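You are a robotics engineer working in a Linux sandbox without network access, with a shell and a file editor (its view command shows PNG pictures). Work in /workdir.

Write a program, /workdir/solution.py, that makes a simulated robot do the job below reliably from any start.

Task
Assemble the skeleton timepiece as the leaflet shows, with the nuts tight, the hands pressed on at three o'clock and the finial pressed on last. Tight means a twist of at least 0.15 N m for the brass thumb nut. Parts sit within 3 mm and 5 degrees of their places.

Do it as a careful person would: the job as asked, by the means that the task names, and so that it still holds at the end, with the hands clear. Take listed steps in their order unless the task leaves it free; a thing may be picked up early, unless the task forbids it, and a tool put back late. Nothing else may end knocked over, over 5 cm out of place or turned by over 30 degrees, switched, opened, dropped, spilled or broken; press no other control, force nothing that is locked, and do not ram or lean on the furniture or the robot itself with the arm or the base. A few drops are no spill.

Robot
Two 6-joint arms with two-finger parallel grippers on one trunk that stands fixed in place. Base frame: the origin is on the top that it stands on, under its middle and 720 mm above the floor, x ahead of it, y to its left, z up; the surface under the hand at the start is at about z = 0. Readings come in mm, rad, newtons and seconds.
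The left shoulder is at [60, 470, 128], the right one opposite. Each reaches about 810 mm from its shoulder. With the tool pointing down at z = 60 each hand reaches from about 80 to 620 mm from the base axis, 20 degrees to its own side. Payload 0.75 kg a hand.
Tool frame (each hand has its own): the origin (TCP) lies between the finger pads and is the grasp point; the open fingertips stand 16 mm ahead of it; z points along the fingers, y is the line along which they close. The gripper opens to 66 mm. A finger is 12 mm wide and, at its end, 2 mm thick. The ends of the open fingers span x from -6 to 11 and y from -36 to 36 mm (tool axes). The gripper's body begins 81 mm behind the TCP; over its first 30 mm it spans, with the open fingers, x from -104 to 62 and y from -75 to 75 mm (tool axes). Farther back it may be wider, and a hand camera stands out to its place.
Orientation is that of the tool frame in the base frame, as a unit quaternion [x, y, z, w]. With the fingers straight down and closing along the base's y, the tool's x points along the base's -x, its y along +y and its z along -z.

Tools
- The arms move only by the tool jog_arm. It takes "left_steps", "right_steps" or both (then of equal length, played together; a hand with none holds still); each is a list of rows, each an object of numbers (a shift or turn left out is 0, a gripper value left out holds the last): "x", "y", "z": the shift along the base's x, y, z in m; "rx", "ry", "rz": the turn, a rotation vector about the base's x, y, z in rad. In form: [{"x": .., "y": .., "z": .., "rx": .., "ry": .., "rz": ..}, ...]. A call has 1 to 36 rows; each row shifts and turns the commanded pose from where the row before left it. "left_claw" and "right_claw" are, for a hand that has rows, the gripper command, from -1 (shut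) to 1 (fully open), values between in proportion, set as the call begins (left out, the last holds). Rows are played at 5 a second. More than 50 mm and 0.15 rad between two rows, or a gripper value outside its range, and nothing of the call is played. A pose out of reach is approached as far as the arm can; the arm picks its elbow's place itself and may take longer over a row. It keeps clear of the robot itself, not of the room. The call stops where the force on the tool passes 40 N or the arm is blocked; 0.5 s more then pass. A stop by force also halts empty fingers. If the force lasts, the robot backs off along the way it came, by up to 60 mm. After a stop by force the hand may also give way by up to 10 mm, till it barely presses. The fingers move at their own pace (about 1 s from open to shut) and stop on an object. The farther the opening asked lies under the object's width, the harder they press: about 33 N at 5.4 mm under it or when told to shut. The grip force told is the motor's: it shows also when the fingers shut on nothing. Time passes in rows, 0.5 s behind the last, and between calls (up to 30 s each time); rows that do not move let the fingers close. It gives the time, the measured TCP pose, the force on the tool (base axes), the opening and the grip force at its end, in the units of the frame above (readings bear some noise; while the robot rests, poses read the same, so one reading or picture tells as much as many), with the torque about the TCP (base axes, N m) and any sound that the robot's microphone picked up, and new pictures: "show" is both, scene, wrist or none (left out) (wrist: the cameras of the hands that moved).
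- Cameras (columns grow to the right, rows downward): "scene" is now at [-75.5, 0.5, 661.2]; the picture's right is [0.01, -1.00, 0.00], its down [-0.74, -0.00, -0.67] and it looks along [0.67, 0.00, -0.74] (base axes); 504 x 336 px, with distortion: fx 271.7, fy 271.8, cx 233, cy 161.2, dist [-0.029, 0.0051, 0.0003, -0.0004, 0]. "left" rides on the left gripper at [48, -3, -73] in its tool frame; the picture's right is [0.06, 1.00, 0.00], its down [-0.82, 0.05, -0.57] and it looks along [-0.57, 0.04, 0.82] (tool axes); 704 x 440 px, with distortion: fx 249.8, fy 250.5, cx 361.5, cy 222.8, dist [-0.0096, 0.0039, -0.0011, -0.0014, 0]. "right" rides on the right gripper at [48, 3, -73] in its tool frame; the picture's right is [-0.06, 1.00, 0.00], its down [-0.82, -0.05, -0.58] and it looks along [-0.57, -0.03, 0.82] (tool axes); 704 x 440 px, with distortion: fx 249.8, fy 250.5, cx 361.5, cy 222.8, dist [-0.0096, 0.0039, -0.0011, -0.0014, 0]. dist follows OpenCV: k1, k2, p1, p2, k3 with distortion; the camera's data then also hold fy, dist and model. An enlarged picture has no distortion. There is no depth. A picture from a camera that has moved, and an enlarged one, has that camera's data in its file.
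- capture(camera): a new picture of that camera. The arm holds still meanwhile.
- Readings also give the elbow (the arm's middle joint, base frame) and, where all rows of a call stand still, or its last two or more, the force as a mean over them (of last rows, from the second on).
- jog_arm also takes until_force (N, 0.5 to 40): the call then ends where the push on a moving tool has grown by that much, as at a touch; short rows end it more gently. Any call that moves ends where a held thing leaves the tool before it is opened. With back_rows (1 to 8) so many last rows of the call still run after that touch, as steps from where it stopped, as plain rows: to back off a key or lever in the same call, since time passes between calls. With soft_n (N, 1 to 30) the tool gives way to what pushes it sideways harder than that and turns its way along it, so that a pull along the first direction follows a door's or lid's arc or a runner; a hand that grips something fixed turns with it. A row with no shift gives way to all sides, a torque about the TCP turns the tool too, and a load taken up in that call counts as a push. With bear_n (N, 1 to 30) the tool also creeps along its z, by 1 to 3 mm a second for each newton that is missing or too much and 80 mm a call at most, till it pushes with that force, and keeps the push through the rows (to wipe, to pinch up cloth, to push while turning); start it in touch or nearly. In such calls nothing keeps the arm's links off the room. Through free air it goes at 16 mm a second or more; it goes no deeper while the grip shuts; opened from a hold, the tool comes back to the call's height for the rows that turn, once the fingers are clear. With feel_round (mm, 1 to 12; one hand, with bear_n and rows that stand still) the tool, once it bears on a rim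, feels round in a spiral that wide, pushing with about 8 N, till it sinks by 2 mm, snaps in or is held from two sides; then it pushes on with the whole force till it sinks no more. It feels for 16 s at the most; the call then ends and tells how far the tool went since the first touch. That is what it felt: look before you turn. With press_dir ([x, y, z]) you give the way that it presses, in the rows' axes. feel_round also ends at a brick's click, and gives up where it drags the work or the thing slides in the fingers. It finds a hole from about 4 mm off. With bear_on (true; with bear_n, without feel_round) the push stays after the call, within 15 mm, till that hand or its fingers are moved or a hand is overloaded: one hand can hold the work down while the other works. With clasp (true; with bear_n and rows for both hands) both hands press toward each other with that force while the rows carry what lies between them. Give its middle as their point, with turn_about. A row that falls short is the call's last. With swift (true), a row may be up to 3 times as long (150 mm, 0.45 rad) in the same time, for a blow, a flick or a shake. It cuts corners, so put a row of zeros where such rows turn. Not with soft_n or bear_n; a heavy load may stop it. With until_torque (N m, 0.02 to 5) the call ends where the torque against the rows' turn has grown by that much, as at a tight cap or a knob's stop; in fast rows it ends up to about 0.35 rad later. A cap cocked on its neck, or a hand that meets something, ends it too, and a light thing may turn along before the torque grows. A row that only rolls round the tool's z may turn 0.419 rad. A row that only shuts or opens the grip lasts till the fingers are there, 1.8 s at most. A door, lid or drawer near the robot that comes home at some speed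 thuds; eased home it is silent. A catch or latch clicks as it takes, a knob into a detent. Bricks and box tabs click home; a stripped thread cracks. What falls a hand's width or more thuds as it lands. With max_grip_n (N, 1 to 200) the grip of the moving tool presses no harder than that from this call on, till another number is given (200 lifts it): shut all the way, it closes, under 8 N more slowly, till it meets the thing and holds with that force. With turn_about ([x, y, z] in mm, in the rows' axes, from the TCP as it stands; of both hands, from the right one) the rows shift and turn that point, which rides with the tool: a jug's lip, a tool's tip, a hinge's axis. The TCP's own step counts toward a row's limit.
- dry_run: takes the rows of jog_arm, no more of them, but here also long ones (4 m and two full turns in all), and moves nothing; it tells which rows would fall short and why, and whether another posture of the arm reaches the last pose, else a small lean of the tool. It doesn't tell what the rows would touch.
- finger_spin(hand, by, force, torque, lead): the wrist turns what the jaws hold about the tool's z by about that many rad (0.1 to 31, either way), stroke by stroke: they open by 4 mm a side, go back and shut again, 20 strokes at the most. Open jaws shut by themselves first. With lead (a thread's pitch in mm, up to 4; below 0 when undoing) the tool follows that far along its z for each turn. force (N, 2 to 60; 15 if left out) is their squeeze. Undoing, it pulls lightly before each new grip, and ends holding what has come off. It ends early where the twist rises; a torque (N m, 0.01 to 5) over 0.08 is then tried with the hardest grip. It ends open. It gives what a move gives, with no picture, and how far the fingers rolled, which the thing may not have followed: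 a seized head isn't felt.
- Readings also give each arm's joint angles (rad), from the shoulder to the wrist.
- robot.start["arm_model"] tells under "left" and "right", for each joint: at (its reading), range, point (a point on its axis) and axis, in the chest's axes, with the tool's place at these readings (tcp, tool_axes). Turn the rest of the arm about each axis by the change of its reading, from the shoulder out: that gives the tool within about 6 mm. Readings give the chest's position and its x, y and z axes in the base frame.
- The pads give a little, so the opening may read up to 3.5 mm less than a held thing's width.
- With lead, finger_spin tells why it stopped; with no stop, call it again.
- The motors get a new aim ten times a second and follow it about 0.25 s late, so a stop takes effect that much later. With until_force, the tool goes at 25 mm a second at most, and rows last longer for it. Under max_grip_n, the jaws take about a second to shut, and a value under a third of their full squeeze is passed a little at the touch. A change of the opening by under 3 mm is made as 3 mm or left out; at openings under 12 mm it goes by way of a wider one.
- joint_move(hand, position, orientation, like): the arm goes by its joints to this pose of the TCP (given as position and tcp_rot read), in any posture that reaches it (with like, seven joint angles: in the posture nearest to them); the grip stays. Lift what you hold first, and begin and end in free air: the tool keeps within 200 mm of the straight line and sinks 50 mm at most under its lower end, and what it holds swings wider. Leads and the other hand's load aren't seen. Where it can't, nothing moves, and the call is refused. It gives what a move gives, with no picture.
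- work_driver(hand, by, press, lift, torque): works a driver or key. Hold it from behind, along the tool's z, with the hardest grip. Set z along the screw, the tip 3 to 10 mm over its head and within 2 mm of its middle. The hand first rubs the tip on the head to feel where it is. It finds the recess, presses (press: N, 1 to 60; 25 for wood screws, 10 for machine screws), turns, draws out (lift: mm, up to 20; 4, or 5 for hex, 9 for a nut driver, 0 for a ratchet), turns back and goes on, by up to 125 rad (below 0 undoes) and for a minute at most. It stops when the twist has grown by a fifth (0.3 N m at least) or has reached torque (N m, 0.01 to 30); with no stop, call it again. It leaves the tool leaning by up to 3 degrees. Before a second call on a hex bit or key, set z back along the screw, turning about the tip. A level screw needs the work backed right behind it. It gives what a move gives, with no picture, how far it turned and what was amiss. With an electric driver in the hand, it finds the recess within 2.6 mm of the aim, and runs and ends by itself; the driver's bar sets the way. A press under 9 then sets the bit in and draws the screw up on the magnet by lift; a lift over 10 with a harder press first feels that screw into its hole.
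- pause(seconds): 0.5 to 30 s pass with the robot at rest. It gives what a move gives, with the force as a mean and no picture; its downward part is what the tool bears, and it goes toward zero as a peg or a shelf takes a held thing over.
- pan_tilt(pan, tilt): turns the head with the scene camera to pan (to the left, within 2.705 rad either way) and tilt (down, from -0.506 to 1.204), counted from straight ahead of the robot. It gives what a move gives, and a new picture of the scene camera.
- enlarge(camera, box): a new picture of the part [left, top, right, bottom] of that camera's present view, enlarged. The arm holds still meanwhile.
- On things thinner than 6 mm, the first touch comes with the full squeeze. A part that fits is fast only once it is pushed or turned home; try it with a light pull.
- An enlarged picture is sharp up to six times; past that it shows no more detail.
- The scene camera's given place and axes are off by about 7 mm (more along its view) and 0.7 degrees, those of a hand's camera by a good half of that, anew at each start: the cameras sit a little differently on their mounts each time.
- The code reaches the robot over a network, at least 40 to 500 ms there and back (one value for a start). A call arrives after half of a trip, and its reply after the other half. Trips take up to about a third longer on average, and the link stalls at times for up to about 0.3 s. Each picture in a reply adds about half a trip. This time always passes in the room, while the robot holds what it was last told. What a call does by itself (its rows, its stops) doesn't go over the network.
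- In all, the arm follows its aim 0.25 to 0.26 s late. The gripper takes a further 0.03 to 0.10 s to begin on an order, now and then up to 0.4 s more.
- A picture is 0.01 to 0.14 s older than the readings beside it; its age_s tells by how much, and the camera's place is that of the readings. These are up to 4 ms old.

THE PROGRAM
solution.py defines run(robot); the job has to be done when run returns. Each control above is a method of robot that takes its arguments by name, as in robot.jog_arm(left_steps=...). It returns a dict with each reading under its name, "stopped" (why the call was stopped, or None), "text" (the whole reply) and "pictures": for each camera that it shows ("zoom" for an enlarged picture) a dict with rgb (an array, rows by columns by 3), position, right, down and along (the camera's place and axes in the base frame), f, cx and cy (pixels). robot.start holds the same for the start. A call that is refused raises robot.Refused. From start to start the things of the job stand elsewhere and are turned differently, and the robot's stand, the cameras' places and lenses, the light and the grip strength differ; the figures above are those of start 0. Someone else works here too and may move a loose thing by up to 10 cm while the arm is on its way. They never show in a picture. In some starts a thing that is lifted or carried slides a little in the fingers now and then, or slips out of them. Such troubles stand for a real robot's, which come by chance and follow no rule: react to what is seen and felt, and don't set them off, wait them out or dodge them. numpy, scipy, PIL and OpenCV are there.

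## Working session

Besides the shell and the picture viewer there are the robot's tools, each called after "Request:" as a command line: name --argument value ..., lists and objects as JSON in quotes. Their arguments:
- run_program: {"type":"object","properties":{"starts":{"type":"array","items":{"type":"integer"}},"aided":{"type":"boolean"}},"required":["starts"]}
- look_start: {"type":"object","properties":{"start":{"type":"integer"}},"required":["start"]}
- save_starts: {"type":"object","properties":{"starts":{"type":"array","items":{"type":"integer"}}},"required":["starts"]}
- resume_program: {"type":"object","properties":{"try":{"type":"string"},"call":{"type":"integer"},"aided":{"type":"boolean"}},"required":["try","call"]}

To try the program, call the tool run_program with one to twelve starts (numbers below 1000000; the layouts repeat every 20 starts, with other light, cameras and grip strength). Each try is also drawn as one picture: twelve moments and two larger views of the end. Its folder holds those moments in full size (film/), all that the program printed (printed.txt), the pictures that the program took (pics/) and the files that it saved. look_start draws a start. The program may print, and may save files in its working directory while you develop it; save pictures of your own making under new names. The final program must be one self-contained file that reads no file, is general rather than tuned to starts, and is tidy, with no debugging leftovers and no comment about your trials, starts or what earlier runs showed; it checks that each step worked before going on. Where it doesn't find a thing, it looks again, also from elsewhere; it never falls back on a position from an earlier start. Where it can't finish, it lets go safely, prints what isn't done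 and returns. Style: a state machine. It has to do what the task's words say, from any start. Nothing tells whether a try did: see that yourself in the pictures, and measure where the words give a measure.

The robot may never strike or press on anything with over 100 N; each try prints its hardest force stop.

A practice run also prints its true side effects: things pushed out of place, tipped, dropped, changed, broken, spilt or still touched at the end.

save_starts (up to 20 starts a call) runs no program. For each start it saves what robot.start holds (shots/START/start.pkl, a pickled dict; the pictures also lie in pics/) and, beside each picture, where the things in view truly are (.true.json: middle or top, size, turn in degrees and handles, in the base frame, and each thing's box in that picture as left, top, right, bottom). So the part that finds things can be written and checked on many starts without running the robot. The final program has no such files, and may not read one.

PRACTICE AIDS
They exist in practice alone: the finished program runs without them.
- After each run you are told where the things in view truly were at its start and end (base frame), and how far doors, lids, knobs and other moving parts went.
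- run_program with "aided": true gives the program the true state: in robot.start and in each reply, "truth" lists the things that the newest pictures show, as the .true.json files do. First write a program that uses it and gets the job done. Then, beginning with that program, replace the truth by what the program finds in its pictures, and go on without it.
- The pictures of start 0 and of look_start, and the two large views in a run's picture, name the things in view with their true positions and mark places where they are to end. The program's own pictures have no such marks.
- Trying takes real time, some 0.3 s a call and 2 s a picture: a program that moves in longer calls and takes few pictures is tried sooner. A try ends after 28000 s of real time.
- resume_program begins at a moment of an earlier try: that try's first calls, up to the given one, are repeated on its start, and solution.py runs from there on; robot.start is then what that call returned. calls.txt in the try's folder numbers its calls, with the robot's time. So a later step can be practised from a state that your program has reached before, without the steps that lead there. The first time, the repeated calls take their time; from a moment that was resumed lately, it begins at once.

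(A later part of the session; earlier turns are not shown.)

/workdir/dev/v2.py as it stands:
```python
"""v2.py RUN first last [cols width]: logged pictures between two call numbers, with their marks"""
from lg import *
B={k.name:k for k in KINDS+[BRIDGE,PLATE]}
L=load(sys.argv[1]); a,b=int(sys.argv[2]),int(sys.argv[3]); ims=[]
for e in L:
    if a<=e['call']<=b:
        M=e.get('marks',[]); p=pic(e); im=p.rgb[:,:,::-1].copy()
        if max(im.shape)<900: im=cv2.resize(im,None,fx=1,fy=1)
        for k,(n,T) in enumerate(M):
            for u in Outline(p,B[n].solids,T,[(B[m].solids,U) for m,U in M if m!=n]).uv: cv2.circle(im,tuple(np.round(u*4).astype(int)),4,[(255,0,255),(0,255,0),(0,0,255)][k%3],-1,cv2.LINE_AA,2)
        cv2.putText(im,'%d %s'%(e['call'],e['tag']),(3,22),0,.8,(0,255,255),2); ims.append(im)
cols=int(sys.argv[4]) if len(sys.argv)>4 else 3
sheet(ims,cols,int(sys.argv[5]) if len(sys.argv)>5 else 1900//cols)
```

View /workdir/view/m.png

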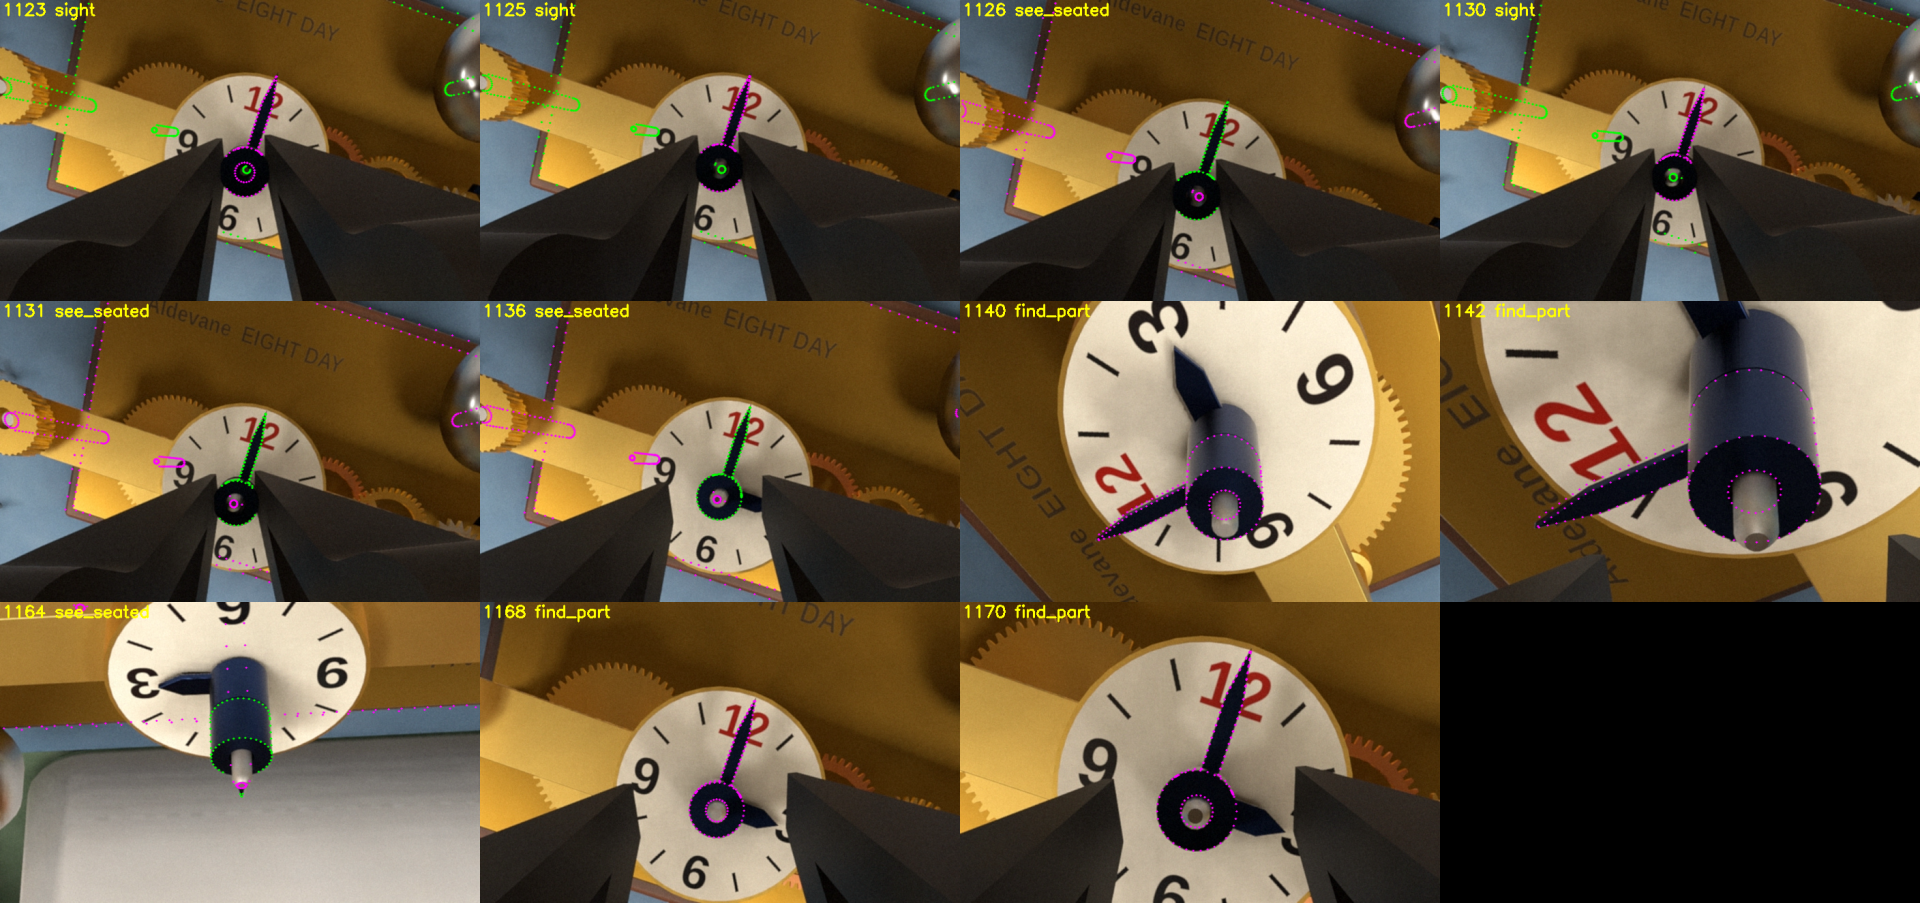

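```bash
cd /workdir; awk -F'[# ]' '$2>=425 && $2<=580' runs/048_start150/trace.txt | grep -v ' plate \| reach ' | cut -c1-190 | head -70; cd dev; python v2.py 048_start150 452 486 5 384
```

```text
#431 == brass pillar right final cost 1.27 pitch -10 h 17.00 from [300. -180. 32.5] 0 to [400.8 -101.6 36. ] 0
#435 find 0.84 [300.4 -181.8 10. ] [0.4 -1.8 -0. ] 0.05
#437 find 0.85 [300.4 -181.8 10.1] [-0. 0. 0.1] 0.08
#442 shut 12.10 14 [-0. 0.2 -0.6] [-1.1 -1.2 -0.4]
#444 held 0.82 pad [0.6 -0.1 0.2] turn [-0.2 -0.1 -0. ] opening 12.10
#447 held 0.76 pad [-0.2 -0.3 0.6] turn [0.3 0.3 0.1] opening 12.10
#447 offset [1.9 1.1 20.2] tilt [0.3 -0.2 0.5] [11.4 13.8 2.2]
#449 held 0.85 pad [0.2 0.2 -0.6] turn [-0.2 -0.1 -0. ] opening 12.10
#449 offset [-1.4 1.1 7.3] tilt [0. -0.2 0.4] [11.4 12.9 1.9]
#451 offset [1.3 -0.2 7.9] tilt [-0.3 0.4 0.2] [3.8 5.2 -0.3]
#453 offset [-1.1 -0.1 8. ] tilt [-0. -0.1 0.1] [0.6 1.1 -1.1]
#455 offset [-0.3 0.1 8.1] tilt [-0.3 -0.1 0.1] [-1.7 -1.4 -2.5]
#457 offset [0.1 0.2 -4.8] tilt [0.8 -0. 0.2] [-0.4 -1. 1.7]
#459 offset [0.5 -0.6 -17.5] tilt [-0.2 0.2 -0.2] [9.7 13.7 1.2]
#461 held 0.69 pad [0.1 0. -0.1] turn [-0. 0. -0.] opening 12.10
#461 offset [1. 0.4 -60.8] tilt [-0.6 0.2 0.1] [-0.5 1.2 2.7]
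#465 check 0.87 [-0.1 0.4 12. ] [1.1 -0.7 -0.2] []
#468 check 0.09 [0.5 0.7 9. ] [0.1 0. 0. ] []
#471 check 0.18 [-0.5 -0.4 14.8] [-0. 0.3 -0. ] []
#475 find 0.24 [410.7 -92.4 52.1] [10.3 9.7 3.7] 1.62
#475 !! step 9, regrip: it is not where it was
#481 check 0.09 [1.3 0.1 3.3] [-0. 0.2 0. ] []
#484 check 0.15 [-1.4 0.4 13.3] [-0. 0.3 -0. ] []
#484 !! step 9, check: the part is not seen on its post
#491 sight_plate 0.83 [0.3 -0.4 0.3]
#495 sight_plate 0.80 [-0.4 0.1 -0.3]
#501 hunch brass pillar [452.5 -188.3 19.3] 89.54 0.73 0.85 []
#501 == brass pillar right final cost 14.02 pitch -40 h 14.25 from [452.5 -188.3 19.3] 90 to [400.9 -102. 36. ] 0
#504 find 0.84 [455.2 -166. 18.7] [1.2 -0.2 -0.8] 90.12
#506 find 0.85 [454.9 -166.7 19.1] [-0.3 -0.6 0.4] 90.09
#509 shut 12.10 14 [-0.5 0.7 -0.3] [0.9 -0.7 0. ]
#511 held 0.79 pad [-0.7 -0.1 -0.2] turn [-0.8 -0.2 -0.7] opening 12.10
#514 offset [1.2 -0.3 22.7] tilt [-1.2 -0.7 0.3] [0.9 0.5 2.1]
#516 offset [-0.2 1.6 7.2] tilt [0.4 0.1 0.1] [1.8 0. 3.3]
#518 offset [-0. 0.2 8.8] tilt [0.6 0.2 -0. ] [5.5 3.2 -3.3]
#520 offset [0.2 -0.4 -7.8] tilt [1.2 -1.4 -0.3] [2.3 0.8 2.6]
#522 offset [-0.6 -0.7 -19.1] tilt [-0.2 0.2 -0.3] [2.5 2.1 2.9]
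#524 offset [-0.3 -1.2 -60.6] tilt [0. -0.2 -0.6] [2.3 2.3 3.5]
#528 check 0.84 [0.5 0.1 -0.5] [-0.5 -0.3 0. ] []
#529 == steel bell right final cost 5.46 pitch 10 h 7.00 from [399.4 -382.8 20. ] 0 to [460.6 -45.7 69. ] 0
#532 find 0.98 [398.3 -382.8 11.7] [-1.1 0. 1.6] 0.27
#534 find 1.01 [398.7 -383.4 11.7] [0.4 -0.5 0. ] 0.59
#541 shut 50.60 52 [-0.4 -0.7 -1.7] [-3.3 -0.1 -0.4]
#543 held 1.00 pad [0.5 -0.1 -0.6] turn [-0.5 -1.8 0. ] opening 50.60
#546 offset [3. -7.8 14.2] tilt [-0.9 0.8 -0.8] [15.2 15.8 2.4]
#548 offset [-1.2 2.4 9.4] tilt [0.2 -0.7 0.3] [15. 15.9 2. ]
#550 offset [-0.7 0.1 8.4] tilt [-0.4 -0.5 -0.4] [-2.2 -2.9 -0.5]
#552 offset [-0.6 0. 8.5] tilt [-0.3 -0.6 -0.4] [-3.8 -3.4 -2.7]
#554 offset [-0.6 -1. -7.1] tilt [-1.6 1.4 -0.4] [-4.4 -3.9 0.3]
#556 held 1.01 pad [-0.1 -0. 0.4] turn [0.8 -1.2 -0.1] opening 50.50
#556 offset [-0.4 0.5 -13.3] tilt [0.7 -1.4 0.1] [12.9 14.9 0.7]
#560 check 1.10 [-0.4 0.2 -1. ] [0.1 -0.1 0. ] []
#561 == bridge bar left final cost 3.11 pitch 10 h 1.00 from [283.8 1.7 25.1] 1 to [400.4 10. 81. ] 0
#565 find 0.94 [285.3 2.4 19.1] [1.5 0.8 -2. ] 0.67
#567 find 0.92 [285.1 2.8 19.4] [-0.3 0.4 0.3] 0.55
#571 shut 19.70 20 [0.3 0.6 -0.9] [1.5 -2.9 -1.3]
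#576 offset [-5.1 -3.2 24.8] tilt [0. 0. -0.4] [6.5 -8.1 -0.8]
#578 offset [-0. 1.3 0.2] tilt [0.6 0.4 0.1] [13.6 -17.7 0.2]
#580 offset [0.4 1.2 7.6] tilt [-0.4 -0.3 0.2] [14.1 -18.7 0.8]
```

View /workdir/view/m.png

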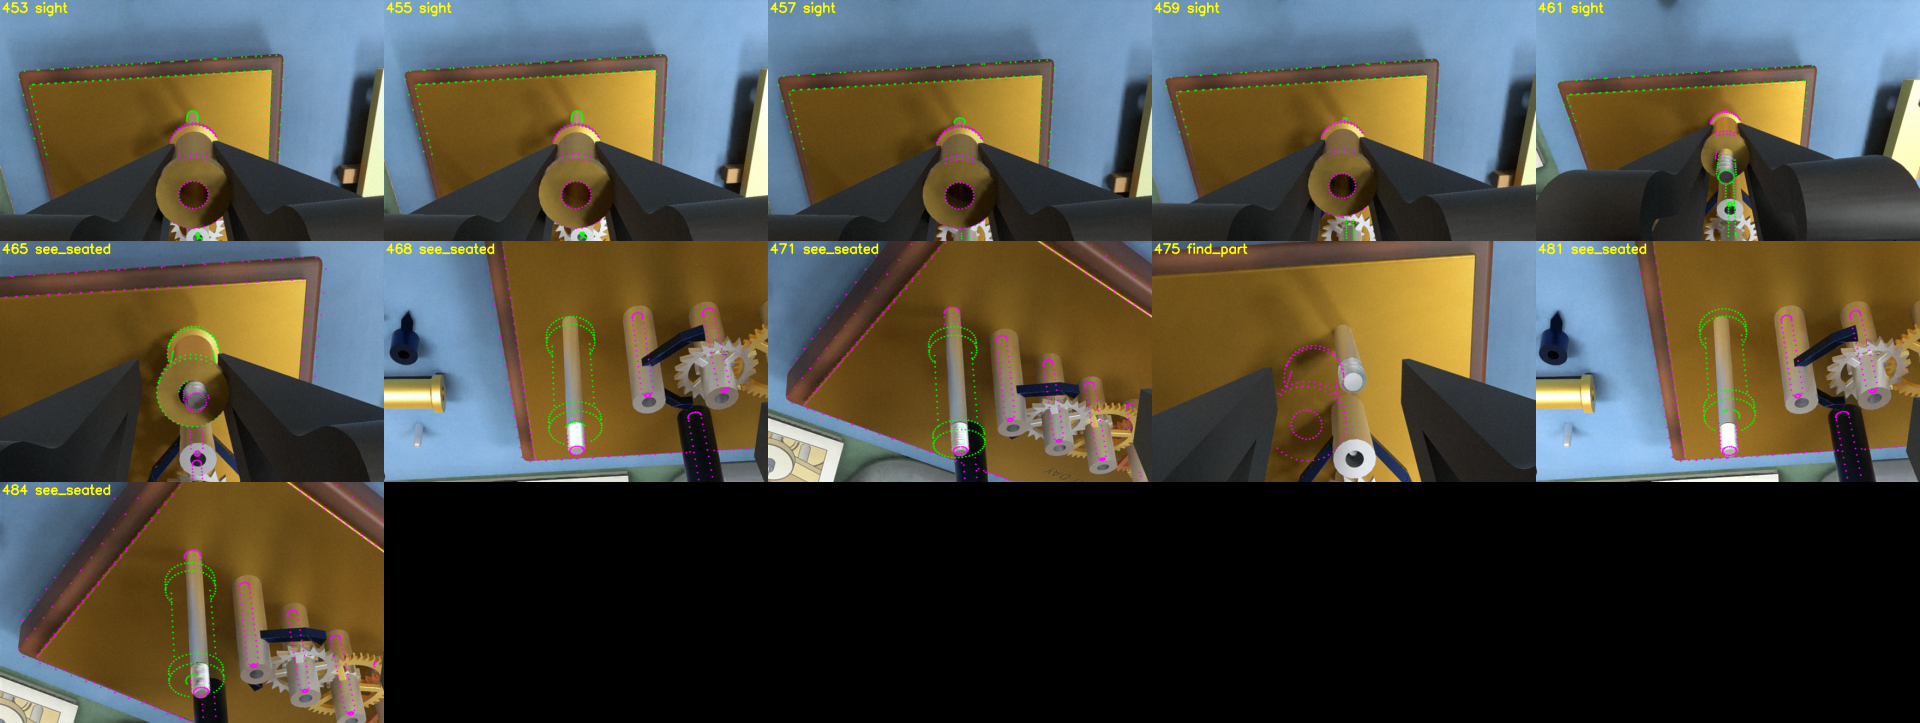

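```bash
cd /workdir; wc -l src/*; cat src/k_handle.py
```

```text
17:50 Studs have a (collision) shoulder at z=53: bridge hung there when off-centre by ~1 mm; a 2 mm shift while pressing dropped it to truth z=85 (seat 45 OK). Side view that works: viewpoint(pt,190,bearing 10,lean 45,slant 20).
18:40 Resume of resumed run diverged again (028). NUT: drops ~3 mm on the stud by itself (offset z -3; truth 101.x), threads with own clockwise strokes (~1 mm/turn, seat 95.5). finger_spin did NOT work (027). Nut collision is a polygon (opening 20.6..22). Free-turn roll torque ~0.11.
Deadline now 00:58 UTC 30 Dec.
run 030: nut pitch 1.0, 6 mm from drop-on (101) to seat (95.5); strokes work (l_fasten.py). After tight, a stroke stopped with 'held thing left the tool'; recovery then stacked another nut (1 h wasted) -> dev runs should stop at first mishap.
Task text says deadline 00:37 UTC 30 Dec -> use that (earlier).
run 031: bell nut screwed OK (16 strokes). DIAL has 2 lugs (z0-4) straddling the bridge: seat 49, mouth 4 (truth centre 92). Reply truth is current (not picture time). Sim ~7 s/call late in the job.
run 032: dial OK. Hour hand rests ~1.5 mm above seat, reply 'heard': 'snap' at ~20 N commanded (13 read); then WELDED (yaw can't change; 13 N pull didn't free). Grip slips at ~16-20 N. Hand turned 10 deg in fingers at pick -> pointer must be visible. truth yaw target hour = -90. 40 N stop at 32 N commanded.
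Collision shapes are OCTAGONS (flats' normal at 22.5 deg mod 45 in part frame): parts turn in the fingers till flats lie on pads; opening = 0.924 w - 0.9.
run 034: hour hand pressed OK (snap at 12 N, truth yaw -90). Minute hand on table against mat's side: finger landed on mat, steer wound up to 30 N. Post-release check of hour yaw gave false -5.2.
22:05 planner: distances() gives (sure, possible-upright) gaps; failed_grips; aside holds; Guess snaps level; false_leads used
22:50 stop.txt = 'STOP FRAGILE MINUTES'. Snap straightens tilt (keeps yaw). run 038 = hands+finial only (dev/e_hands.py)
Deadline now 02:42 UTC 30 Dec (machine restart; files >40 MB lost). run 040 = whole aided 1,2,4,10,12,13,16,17
    95 src/a_geometry.py
   165 src/b_shapes.py
   197 src/c_picture.py
   171 src/d_parts.py
   330 src/e_search.py
   364 src/f_arm.py
    87 src/g_plate.py
   124 src/h_scene.py
   155 src/i_grasp.py
   230 src/j_scout.py
   474 src/k_handle.py
   141 src/l_fasten.py
   245 src/z_job.py
  2778 total
# ----------------------------------------------------------- handling a part

SEATED = 2.2


def surroundings(T, kind, margin):
    """Points round a part, for an enlarged picture to take in."""
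    return (apply(T, kind.corners)[:, None] + margin * np.vstack([np.eye(3), -np.eye(3)])).reshape(-1, 3)


class Handling:
    """One arm carrying out one planned move of a part."""

    def __init__(self, scout, move):
        self.scout, self.scene = scout, scout.scene
        self.arm, self.part, self.kind, self.hold, self.goal = move.arm, move.part, move.part.kind, move.hold, move.goal
        self.part.T = self.part.T @ move.flip
        self.grip = self.planned_grip = move.grip
        self.final = move.final
        self.genuine = self.holding = self.on_post = self.engaged = self.covered = self.tight = self.arm.snapped = False
        self.origin, self.plate, self.clearance = None, self.scene.plate, 0

    def aloft(self, T, height=CARRY_HEIGHT):
        """A pose of the tool, raised till neither it nor the part could meet anything."""
        lowest = min(apply(T @ inv(self.grip), self.kind.corners)[:, 2].min(), apply(T, TIP)[2])
        return raised(T, max(height - lowest, 0))

    # Taking up

    def find_part(self, reach):
        """Finds the lying part anew, from where the hand is."""
        part = self.part
        picture = self.arm.picture(surroundings(part.T, self.kind, reach + 4))
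        flat = abs(part.T[2, 2]) > 0.999
        screens = self.scene.screens(part.middle, 60, part)
        fit = refine(picture, self.kind, part.T, screens, reach, 0.01 if flat else 0.06, reach / 2, 0.7)
        fit = turn_pointed(picture, self.kind, fit, screens)
        trace('find', fit.support, fit.T[:3, 3], fit.T[:3, 3] - part.T[:3, 3], np.degrees(angle(fit.T[:3, 2], EZ))); mark((self.kind, fit.T))  #dev
        if fit.support < 0.45 * self.kind.plainness:
            return False
        if self.kind is HOUR and not self.on_post and which_hand(picture, fit.T, screens) is MINUTE:
            return False
        part.T = turn_dial(picture, self.kind, fit.T, self.covered)
        return True

    def backed(self, T, lift):
        """A pose of the tool, so many mm higher. From a tipped wheel it backs out along the fingers, to clear the disc."""
        return T @ pose(EZ * lift / min(T[2, 2], -0.45)) if self.kind.sprawling and abs(self.part.T[2, 2]) < 0.94 else raised(T, lift)

    def approach(self, grip=None):
        """Brings the open fingers over the part, finding it anew on the way; tells whether the grip still suits it."""
        arm, part = self.arm, self.part
        self.grip = self.planned_grip if grip is None else grip
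        tip = apply(part.T @ self.grip, TIP)[2]
        self.clearance = lift = apply(part.T, self.kind.corners)[:, 2].max() + 8 - tip
        self.scout.travel(arm, self.aloft(self.backed(part.T @ self.grip, lift)), self.hold.opening)
        for higher, reach in (max(80 - tip, 40) - lift, 14), (0, 4):
            arm.glide(raised(self.backed(part.T @ self.grip, lift), higher))
            pointing = part.T[:3, 0]
            if not self.find_part(reach):
                raise Mishap("it is not where it was")
            if self.kind.keyed and not self.on_post and angle(part.T[:3, 0], pointing) > rad(17):
                return False
        self.genuine = True
        return True

    def close_in(self):
        for lift, tolerance in (self.clearance - 3, 1.5), (2, 1.5), (0, 1.1):
            self.home_in(lift, tolerance)

    def home_in(self, lift, tolerance):
        """Steers the pads to so many mm above their place on the part."""
        arm, T = self.arm, self.backed(self.part.T @ self.grip, lift)
        high = 0
        for gain in (1, 0.7, 0.6, 0.6, 0):
            miss = apply(arm.tool(), PAD) - apply(T, PAD)
            aside, high = np.hypot(*miss[:2]), (high + 1) * (miss[2] > 3)
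            trace('  reach', lift, gain, miss, arm.load()) if gain < 0.65 else 0  #dev
            if aside < tolerance and abs(miss[2]) < max(tolerance, 1.1 + lift / 2):
                return
            if high and arm.load() > 10 or high > 2 and gain == 0 and lift < 3:
                raise Mishap("the fingers were stopped on their way down")
            if 0 < gain < 1 and aside < tolerance + 0.5 and abs(miss[2]) > 2:
                arm.sink(0.75 * miss[2], PAD)
            elif gain:
                arm.steer(T, PAD, 0.4 + lift / 6, gain)
        if aside > 5:
            raise Mishap("the fingers could not be brought round it")

    def shut(self, max_grip_n=200):
        arm = self.arm
        held = inv(arm.tool()) @ self.part.T
        arm.set_fingers(0, max_grip_n=max_grip_n)
        trace('shut', arm.opening, self.hold.width, (inv(self.part.T @ self.grip) @ arm.tool())[:3, 3], arm.force)  #dev
        if not self.hold.least < arm.opening < self.hold.width + 2.5:
            self.genuine = False
            raise Mishap("the fingers did not close on the part")
        self.grip = inv(pose(-EY * apply(held @ self.grip, PAD)[1]) @ held)
        self.holding = True

    def lift(self):
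        arm, self.origin = self.arm, (self.part.T, self.arm.tool())
        arm.follow(arm.line(arm.tool(), raised(arm.tool(), 30), 12) + arm.line(raised(arm.tool(), 30), self.aloft(arm.tool())))
        self.look_at_held()
        self.check_grip()

    def look_at_held(self):
        self.see_held(self.arm.picture(surroundings(self.arm.tool() @ inv(self.grip), self.kind, 10)))

    def see_held(self, picture, screens=()):
        """Finds how the part sits in the fingers. Unless it is plainly as it was, it is sought more widely."""
        tool = self.arm.tool()
        T, pad = tool @ inv(self.grip), apply(tool, PAD)
        axis, closing, away = T[:3, 2], tool[:3, 1], unit(pad - picture.eye)
        axes, rolls, fits = square_up(np.c_[cross(closing, axis), closing, axis]), self.kind in POINTED, []
        for spread in (1, 3):
            prior = stiffness([0.03, 0.05 * spread, 0.04 * spread ** rolls], [1.5 * spread, 1, 1.5 * spread], axes)
            steps = np.arange(-spread, spread + 1)
            guesses = [moved(T, np.r_[0.06 * i * closing + 0.09 * k * axis, 1.8 * j * away], pad)
                       for i, j, k in product(steps, steps, steps if rolls else [0]) if abs(i) + abs(j) + abs(k) <= 2 * spread]
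            fit = seek_edges(picture, self.kind.solids, guesses, apply(self.grip, PAD), prior, 2 * spread, screens, 2 * spread, T)
            fits.append((fit.support - 0.04 * spread, fit))
            if fit.support > 0.72 * self.kind.plainness:
                break
        fit = max(fits, key=lambda item: item[0])[1]
        change = inv(tool) @ fit.T @ inv(T) @ tool  #dev
        trace('held', fit.support, 'pad', apply(change, PAD) - PAD, 'turn', np.degrees(rotvec(change)), 'opening', self.arm.opening) if fit.support < 0.7 or np.abs(apply(change, PAD) - PAD).max() > 0.5 or np.abs(rotvec(change)).max() > 0.02 else 0; mark((self.kind, fit.T))  #dev
        if fit.support < 0.44 * self.kind.plainness or self.arm.opening < self.hold.least:
            raise Mishap("the part is not seen in the fingers")
        self.part.T = turn_dial(picture, self.kind, fit.T, self.covered)
        self.grip = inv(self.part.T) @ tool

    def awkwardness(self, goal):
        """How much harder it is to put the part at a goal as it is held now than as it was meant to be held."""
        poses = goal @ np.array([self.grip, self.planned_grip])
        now, planned = pose_costs(self.arm, self.scene, poses, self.hold.width, 15, self.part)
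        return now - planned

    def check_grip(self):
        now, planned = self.grip, self.planned_grip
        turned = np.linalg.norm(rotvec(now @ inv(planned))) if self.kind.keyed else angle(now[2, :3], planned[2, :3])
        slid = turned > rad(8) or np.linalg.norm(apply(now, PAD) - apply(planned, PAD)) > 5
        trace('slid', np.degrees(angle(now[2, :3], planned[2, :3])), apply(now, PAD) - apply(planned, PAD), self.awkwardness(self.goal)) if slid else 0  #dev
        if slid and self.awkwardness(self.goal) > 20:
            raise Mishap("the part has slid too far in the fingers")

    # Putting on a post

    def over(self, step, gap):
        """The tool's pose that holds the part's mouth so far above the post's tip."""
        return pose(self.bias) @ self.goal @ pose(EZ * (step.travel + gap)) @ self.grip

    def see_plate(self, picture):
        before = self.plate.T
        if not self.plate.update(picture, [(self.kind.solids, self.part.T)]):
            raise Mishap("the plate is not where it was")
        self.goal = self.plate.T @ inv(before) @ self.goal

    def sight(self, step, span=50):
        """Sees plate and part in one picture, and notes where the part's mouth is from the post's tip."""
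        arm = self.arm
        self.part.T = arm.tool() @ inv(self.grip)
        posts = apply(self.plate.T, [step.tip, self.plate.tip])
        picture = arm.picture(np.vstack([posts[0] + ring(span, -25, 8), posts[1] + ring(20, 0, 8),
                                         apply(self.part.T, np.vstack([step.mouth + ring(30, 15, 8), self.kind.corners]))]))
        self.see_held(picture, [(self.plate.shape, self.plate.T)])
        self.see_plate(picture)
        self.measure(step)
        trace('offset', self.offset, 'tilt', np.degrees(rotvec(inv(self.goal) @ self.part.T)), arm.force)  #dev

    def measure(self, step):
        self.offset = apply(inv(self.plate.T), apply(self.part.T, step.mouth) - self.bias) - step.tip

    def astray(self, aside=np.zeros(3)):
        """How far the mouth is out of line with the post, or with a place beside it."""
        return np.hypot(*(self.offset - aside @ self.plate.T[:3, :3])[:2])

    def track(self, step):
        """Begins to follow the plate, from where the scene has it."""
        self.goal = self.scene.plate.T @ inv(self.plate.T) @ self.goal
        self.plate, self.bias = Tracker(self.arm, self.scene.assembly(), self.scene.plate.T, step.tip), np.zeros(3)

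    def align(self, step):
        arm = self.arm
        self.track(step)
        self.scout.travel(arm, self.aloft(self.over(step, 25)))
        arm.glide(self.over(step, 22))
        self.sight(step, 200)
        arm.glide(self.over(step, 7), 8)
        self.sight(step)

    def hover(self, step, mouths, aside):
        """Brings the mouth into line with the post, a little above it. A part that is on another post is not lifted."""
        lowest = -np.inf if self.engaged else 1.5
        for tolerance, gain in zip((0.5, 0.6, 0.7, 0.8, 1, 1.2, 1.5), (1, 0.7, 0.6, 0.6, 0.6, 0.6, 0.6)):
            if not lowest < self.offset[2] < 11:
                self.arm.sink(self.offset[2] - 6, PAD)
            elif self.astray(aside) > max(tolerance + 0.3 * self.engaged, np.linalg.norm(aside) / 3.5):
                self.arm.steer(pose(aside) @ self.over(step, np.clip(self.offset[2], lowest + 2.5, 8)), mouths, 2.5, gain)
            else:
                return
            self.sight(step)
        if self.astray(aside) > 5:
            raise Mishap("the part could not be brought into line")

    def tap(self, step, mouths, aside):
        self.check_grip()
        self.hover(step, mouths, aside)
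        self.arm.sink(self.offset[2] + max(9, step.bite + 5), PAD)
        self.sight(step)

    def back_off(self, step, trust):
        """Lifts the part off the post's tip. Where it was stopped tells how deep in the picture the tip truly is."""
        ray = apply(self.plate.T, step.tip) - self.arm.camera()[:3, 3]
        if abs(self.offset[2]) < 4.5:
            self.bias = self.bias + trust * self.offset[2] * ray / ray[2]
        trace('blocked; bias', self.bias)  #dev
        self.arm.sink(-17, PAD, True)
        self.sight(step)

    def engage(self, step, mouths):
        """Taps the part onto the tip of a post. One that goes on only a little way first feels how high the tip is."""
        if step.bite < 3:
            self.tap(step, mouths, 4.3 * self.arm.tool()[:3, 1] * [1, 1, 0])
            if abs(self.offset[2]) > 4.5:
                raise Mishap("the post's tip was not felt where it is seen")
            self.back_off(step, 1)
        for aside in np.vstack([np.zeros((3, 3)), ring(1.3, 0, 4)]):
            self.tap(step, mouths, aside)
            if self.offset[2] > -step.bite:
                trace('stir')  #dev
                self.arm.rub(0.9)
                self.sight(step)
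            if self.offset[2] < -step.bite and self.astray() < 5.5:
                return
            self.back_off(step, 0.7 * (step.bite > 3))
        raise Mishap("the part did not go on its post")

    def slide_down(self, step, gap):
        arm = self.arm
        arm.follow(arm.line(arm.tool(arm.due), self.over(step, gap), 6), touching=True)
        self.sight(step)

    def insert(self, step):
        """Gets the part onto its post. The bridge goes onto the tall pin first, and down it till it is just over the studs."""
        self.on_post = True
        self.engage(step, [apply(inv(self.grip), step.mouth)])
        if self.kind is BRIDGE:
            self.slide_down(BRIDGE_END, 6)
            if angle(self.part.T[:3, 2], EZ) > rad(6):
                raise Mishap("the bridge hangs on the tall pin")
        self.engaged = True

    def meet_studs(self):
        """Lines the bridge up with the studs, and works it over their tips."""
        arm = self.arm
        self.measure(BRIDGE_END)
        for radius in (0, 1, 1.5, 2, 1.5, 2.5):
            if self.offset[2] < -BRIDGE_END.bite:
                return
            if radius:
                arm.relax()
            self.hover(BRIDGE_END, apply(inv(self.grip), [BRIDGE_MIDDLE.mouth, BRIDGE_END.mouth]), np.zeros(3))
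            arm.sink(max(self.offset[2], 0) + 9, PAD)
            if radius:
                arm.wiggle(radius, radius / 110)
            self.sight(BRIDGE_END)

    def gap(self):
        """How far the held part, or the higher end of the bridge, is above its seat."""
        ends = np.outer([-1, 1], BRIDGE_END.mouth) * (self.kind is BRIDGE)
        return apply(inv(pose(self.bias) @ self.goal) @ self.part.T, ends)[:, 2].max()

    def work_down(self, step, gap, slack):
        """Rubs a part that hangs on its post, as on the step at the foot of a thread, till it drops; tells whether it has."""
        for size in (1.3, 1.7, 1, 2, 1.5):
            if self.gap() < step.travel + gap + slack:
                break
            trace('hang', self.gap(), 'rub')  #dev
            self.arm.rub(size)
            self.slide_down(step, gap)
        return self.gap() < step.travel + gap + slack

    def seat(self, step):
        """Slides the part down to its seat."""
        if self.kind is BRIDGE:
            self.meet_studs()
        elif self.kind in (STEM, PILLAR) and self.offset[2] > -13:
            self.slide_down(step, -19)
            if not self.work_down(step, -19, 6):
                raise Mishap("the part hangs on its stud")
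        elif self.kind.keyed and self.gap() > 9:
            self.slide_down(step, 8 - step.travel)
            self.point(step)
        self.slide_down(step, (1.5 if step.fixing == "PRESS" else 0.5) - step.travel)
        if self.astray() > 5.5:
            self.engaged = False
            raise Mishap("the part has gone down beside its post")
        self.point(step)
        if self.gap() > 3:
            self.arm.sink(3, PAD, True)
            self.sight(step)
        self.work_down(step, -step.travel, 3)

    def misturn(self, step):
        """How far the held part is turned on its post and, if it is to be pressed on, cocked; zero where that is slight."""
        pressed, keyed = step.fixing == "PRESS", self.kind.keyed and self.kind is not BRIDGE
        error = rotvec(self.arm.tool() @ inv(self.grip) @ inv(self.goal)) * [pressed, pressed, keyed]
        return error * (np.abs(error) > rad([4.5, 4.5, 1.2]))

    def point(self, step):
        """Turns the held part on its post till it is straight. A clock hand is looked at closely for that."""
        arm = self.arm
        for _ in range(4):
            if self.kind in HANDS:
                self.grip = turn(-EZ * rotvec(inv(self.part.T) @ self.see_seated(step).T)[2]) @ self.grip
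            if arm.snapped or not self.misturn(step).any():
                return
            T = moved(arm.tool(arm.due), np.r_[-0.85 * self.misturn(step), 0, 0, 0], apply(self.goal, step.mouth))
            arm.follow([arm.joints(arm.reachable(T))] * 2, touching=True)
            if arm.snapped:
                return
            self.sight(step)

    def bear_down(self, step, point):
        """Presses harder each time, till the part snaps home, the fingers slide or the arm can do no more.

        The finial cocks easily, so it is worked round under the load. A clock hand is set straight.
        """
        arm = self.arm
        top, give = apply(arm.tool(), point)[2], 4 if self.kind is FINIAL and self.holding else 6
        with suppress(Mishap):
            for _ in range(14):
                if not arm.snapped:
                    arm.push(5 if arm.load() < 2 else 3, point)
                sunk = top - apply(arm.tool(), point)[2]
                trace('  push', _, 'sunk', sunk, 'load', arm.load(), arm.force, _tr(_NAMES[self.kind.name]))  #dev
                if arm.snapped or sunk > give or arm.load() > 27:
                    return
                if self.kind is FINIAL and arm.load() > 6:
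                    arm.stir()
                    trace('  stirred', 'sunk', top - apply(arm.tool(), point)[2], 'load', arm.load(), arm.force, _tr(_NAMES[self.kind.name]))  #dev
                elif self.holding and (sunk > 4 or self.misturn(step).any()):
                    self.sight(step)
                    self.point(step)

    def press(self, step):
        self.seat(step)
        self.bear_down(step, apply(inv(self.grip), step.mouth))

    def tamp(self, step):
        """Presses on top of the free part with the fingertips, which straddle the pin if that stands out."""
        arm = self.arm
        self.withdraw()
        leans = rad([0, 10, 20, 30])
        grips = np.array([pose(EZ * (self.kind.height + 3), tool_axes(0, lean)) @ pose(-TIP - EX * min(20 * lean, 4)) for lean in leans])
        grips = (SPINS[:, None] @ grips).reshape(-1, 4, 4)
        costs = pose_costs(arm, self.scene, self.goal @ grips, self.hold.opening, 40, self.part) + 20 * np.tile(leans, len(SPINS))
        costs += 4 * np.linalg.norm(grips[:, :3, 0] - self.planned_grip[:3, 0], axis=1)
        self.approach(grips[costs.argmin()])
        self.close_in()
        corner = apply(inv(self.grip), EZ * (self.kind.height + 3))
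        arm.set_fingers(0 if self.kind is FINIAL else 4.8)
        arm.sink(apply(inv(self.part.T) @ arm.tool(), corner)[2] - self.kind.height + 1, corner)
        trace('tamp', np.degrees(angle(self.grip[:3, 2], -EZ)), apply(inv(self.part.T) @ arm.tool(), corner), _tr(_NAMES[self.kind.name]))  #dev
        self.bear_down(step, corner)
        arm.relax()
        arm.sink(-8, corner)
        arm.set_fingers(self.hold.opening)

    def let_go(self):
        arm = self.arm
        with suppress(Mishap):
            arm.relax()
        arm.set_fingers(min(OPEN, self.hold.width + 8), max_grip_n=200)
        self.holding = False
        arm.glide(self.backed(arm.tool(), 25), 12)

    def see_seated(self, step):
        """Finds how high the part sits on its post and which way it points; gives its fit."""
        picture = self.arm.picture(surroundings(self.goal, self.kind, 25))
        self.part.T = self.part.T if self.holding else self.goal
        self.see_plate(picture)
        post, keyed = apply(self.plate.T, step.tip), self.kind in POINTED
        guesses = [moved(self.goal, np.r_[EZ * yaw, EZ * height], post)
                   for height in np.arange(-2, 21 if self.kind is BRIDGE else 15, 2) for yaw in np.arange(-3 * keyed, 3 * keyed + 1) * 0.09]
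        prior, screens = stiffness([0.02, 0.02, 0.1], [1, 1, 3]), [(self.plate.shape, self.plate.T)]
        fit = seek_edges(picture, self.kind.solids, guesses, self.kind.centre, prior, 1.5, screens, 4)
        if keyed:
            guesses = [fit.T @ turn(EZ * yaw) for yaw in np.arange(-10, 11) * 0.035]
            fit = max((fit_edges([picture], self.kind.solids, T, self.kind.centre, prior, (3, 2, 2), screens) for T in guesses),
                      key=lambda fit: fit.support - 0.5 * paleness(picture, self.kind, fit.T, screens))
            fit = turn_pointed(picture, self.kind, fit, screens)
        fit.T = turn_dial(picture, self.kind, fit.T, self.covered)
        trace('check', fit.support, (inv(self.goal) @ fit.T)[:3, 3], np.degrees(rotvec(inv(self.goal) @ fit.T)), _tr(_NAMES.get(self.kind.name, self.kind.name), self.goal[:3, 3])); mark((self.kind, fit.T))  #dev
        return fit

    def inspect(self, step, near):
        """How far the free part is above its seat, and how far it points aside.

        It is seen from where the hand is, if that is near, else from the side.
        """
        looks = []
        for bearing in [None] * (near and self.kind is not BRIDGE) + [0, 0.7 * self.arm.sign]:
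            if bearing is not None:
                self.withdraw()
                self.scout.view(self.arm, apply(self.goal, self.kind.centre), 215, bearing, rad(30), rad(20))
            fit = self.see_seated(step)
            error, support = inv(self.goal) @ fit.T, fit.support / self.kind.plainness
            gap, askew = error[2, 3], abs(rotvec(error)[2]) * self.kind.keyed
            doubtful = gap > SEATED or askew > rad(4)
            looks.append((support - 0.15 * doubtful, fit.T, gap, askew))
            if support > 0.5 and (not doubtful or bearing is not None):
                break
        merit, self.part.T, gap, askew = max(looks, key=lambda look: look[0])
        if merit < 0.33:
            self.on_post = False
            raise Mishap("the part is not seen on its post")
        return gap, askew

    def take_again(self, step):
        """Takes hold of the part on its post. One that points aside may need another grip."""
        self.withdraw()
        if self.kind in POINTED:
            move = Planner(self.arm, self.scene, self.part, self.part.T).to_seat(step)
            if move.cost < NEVER:
                self.hold, self.planned_grip = move.hold, move.grip
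        self.approach()
        self.close_in()
        self.shut()
        self.sight(step)

    def plate_has_strayed(self):
        posts = [[*post, STUD_TOP] for post in STUDS]
        return np.linalg.norm(apply(self.plate.T, posts) - apply(self.scene.plate.T, posts), axis=1).max() > 6

    # Putting on the bench

    def lay_down(self):
        arm = self.arm
        self.scout.travel(arm, self.aloft(self.goal @ self.grip))
        arm.glide(raised(self.goal @ self.grip, 25))
        with suppress(Mishap):
            self.look_at_held()
        arm.steer(raised(self.goal @ self.grip, 8), PAD)
        with suppress(Mishap):
            arm.steer(raised(self.goal @ self.grip, -2), PAD)
        self.part.T = self.goal
        self.let_go()

    def put_back(self):
        """Sets the part down where it was taken: as it lay or, if it has slid too far for that, with the hand as it was."""
        self.withdraw()
        if self.arm.opening < self.hold.least:
            raise Mishap("the part has left the fingers")
        self.on_post = False
        with suppress(Mishap):
            self.look_at_held()
        self.goal, tool = self.origin
        if self.awkwardness(self.goal) > 20:
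            ground, lowest = (apply(T, self.kind.corners)[:, 2].min() for T in (self.goal, tool @ inv(self.grip)))
            self.goal = raised(tool @ inv(self.grip), max(ground - lowest, 0))
        self.lay_down()

    def withdraw(self):
        """Lifts the hand straight up, clear of everything."""
        arm = self.arm
        for height in (CARRY_HEIGHT, CARRY_HEIGHT - 15, CARRY_HEIGHT - 30):
            T = self.aloft(arm.tool(), height) if self.holding else raised(arm.tool(), max(height - apply(arm.tool(), TIP)[2], 0))
            if arm.leeway(T) > 0:
                break
        arm.glide(T)
```

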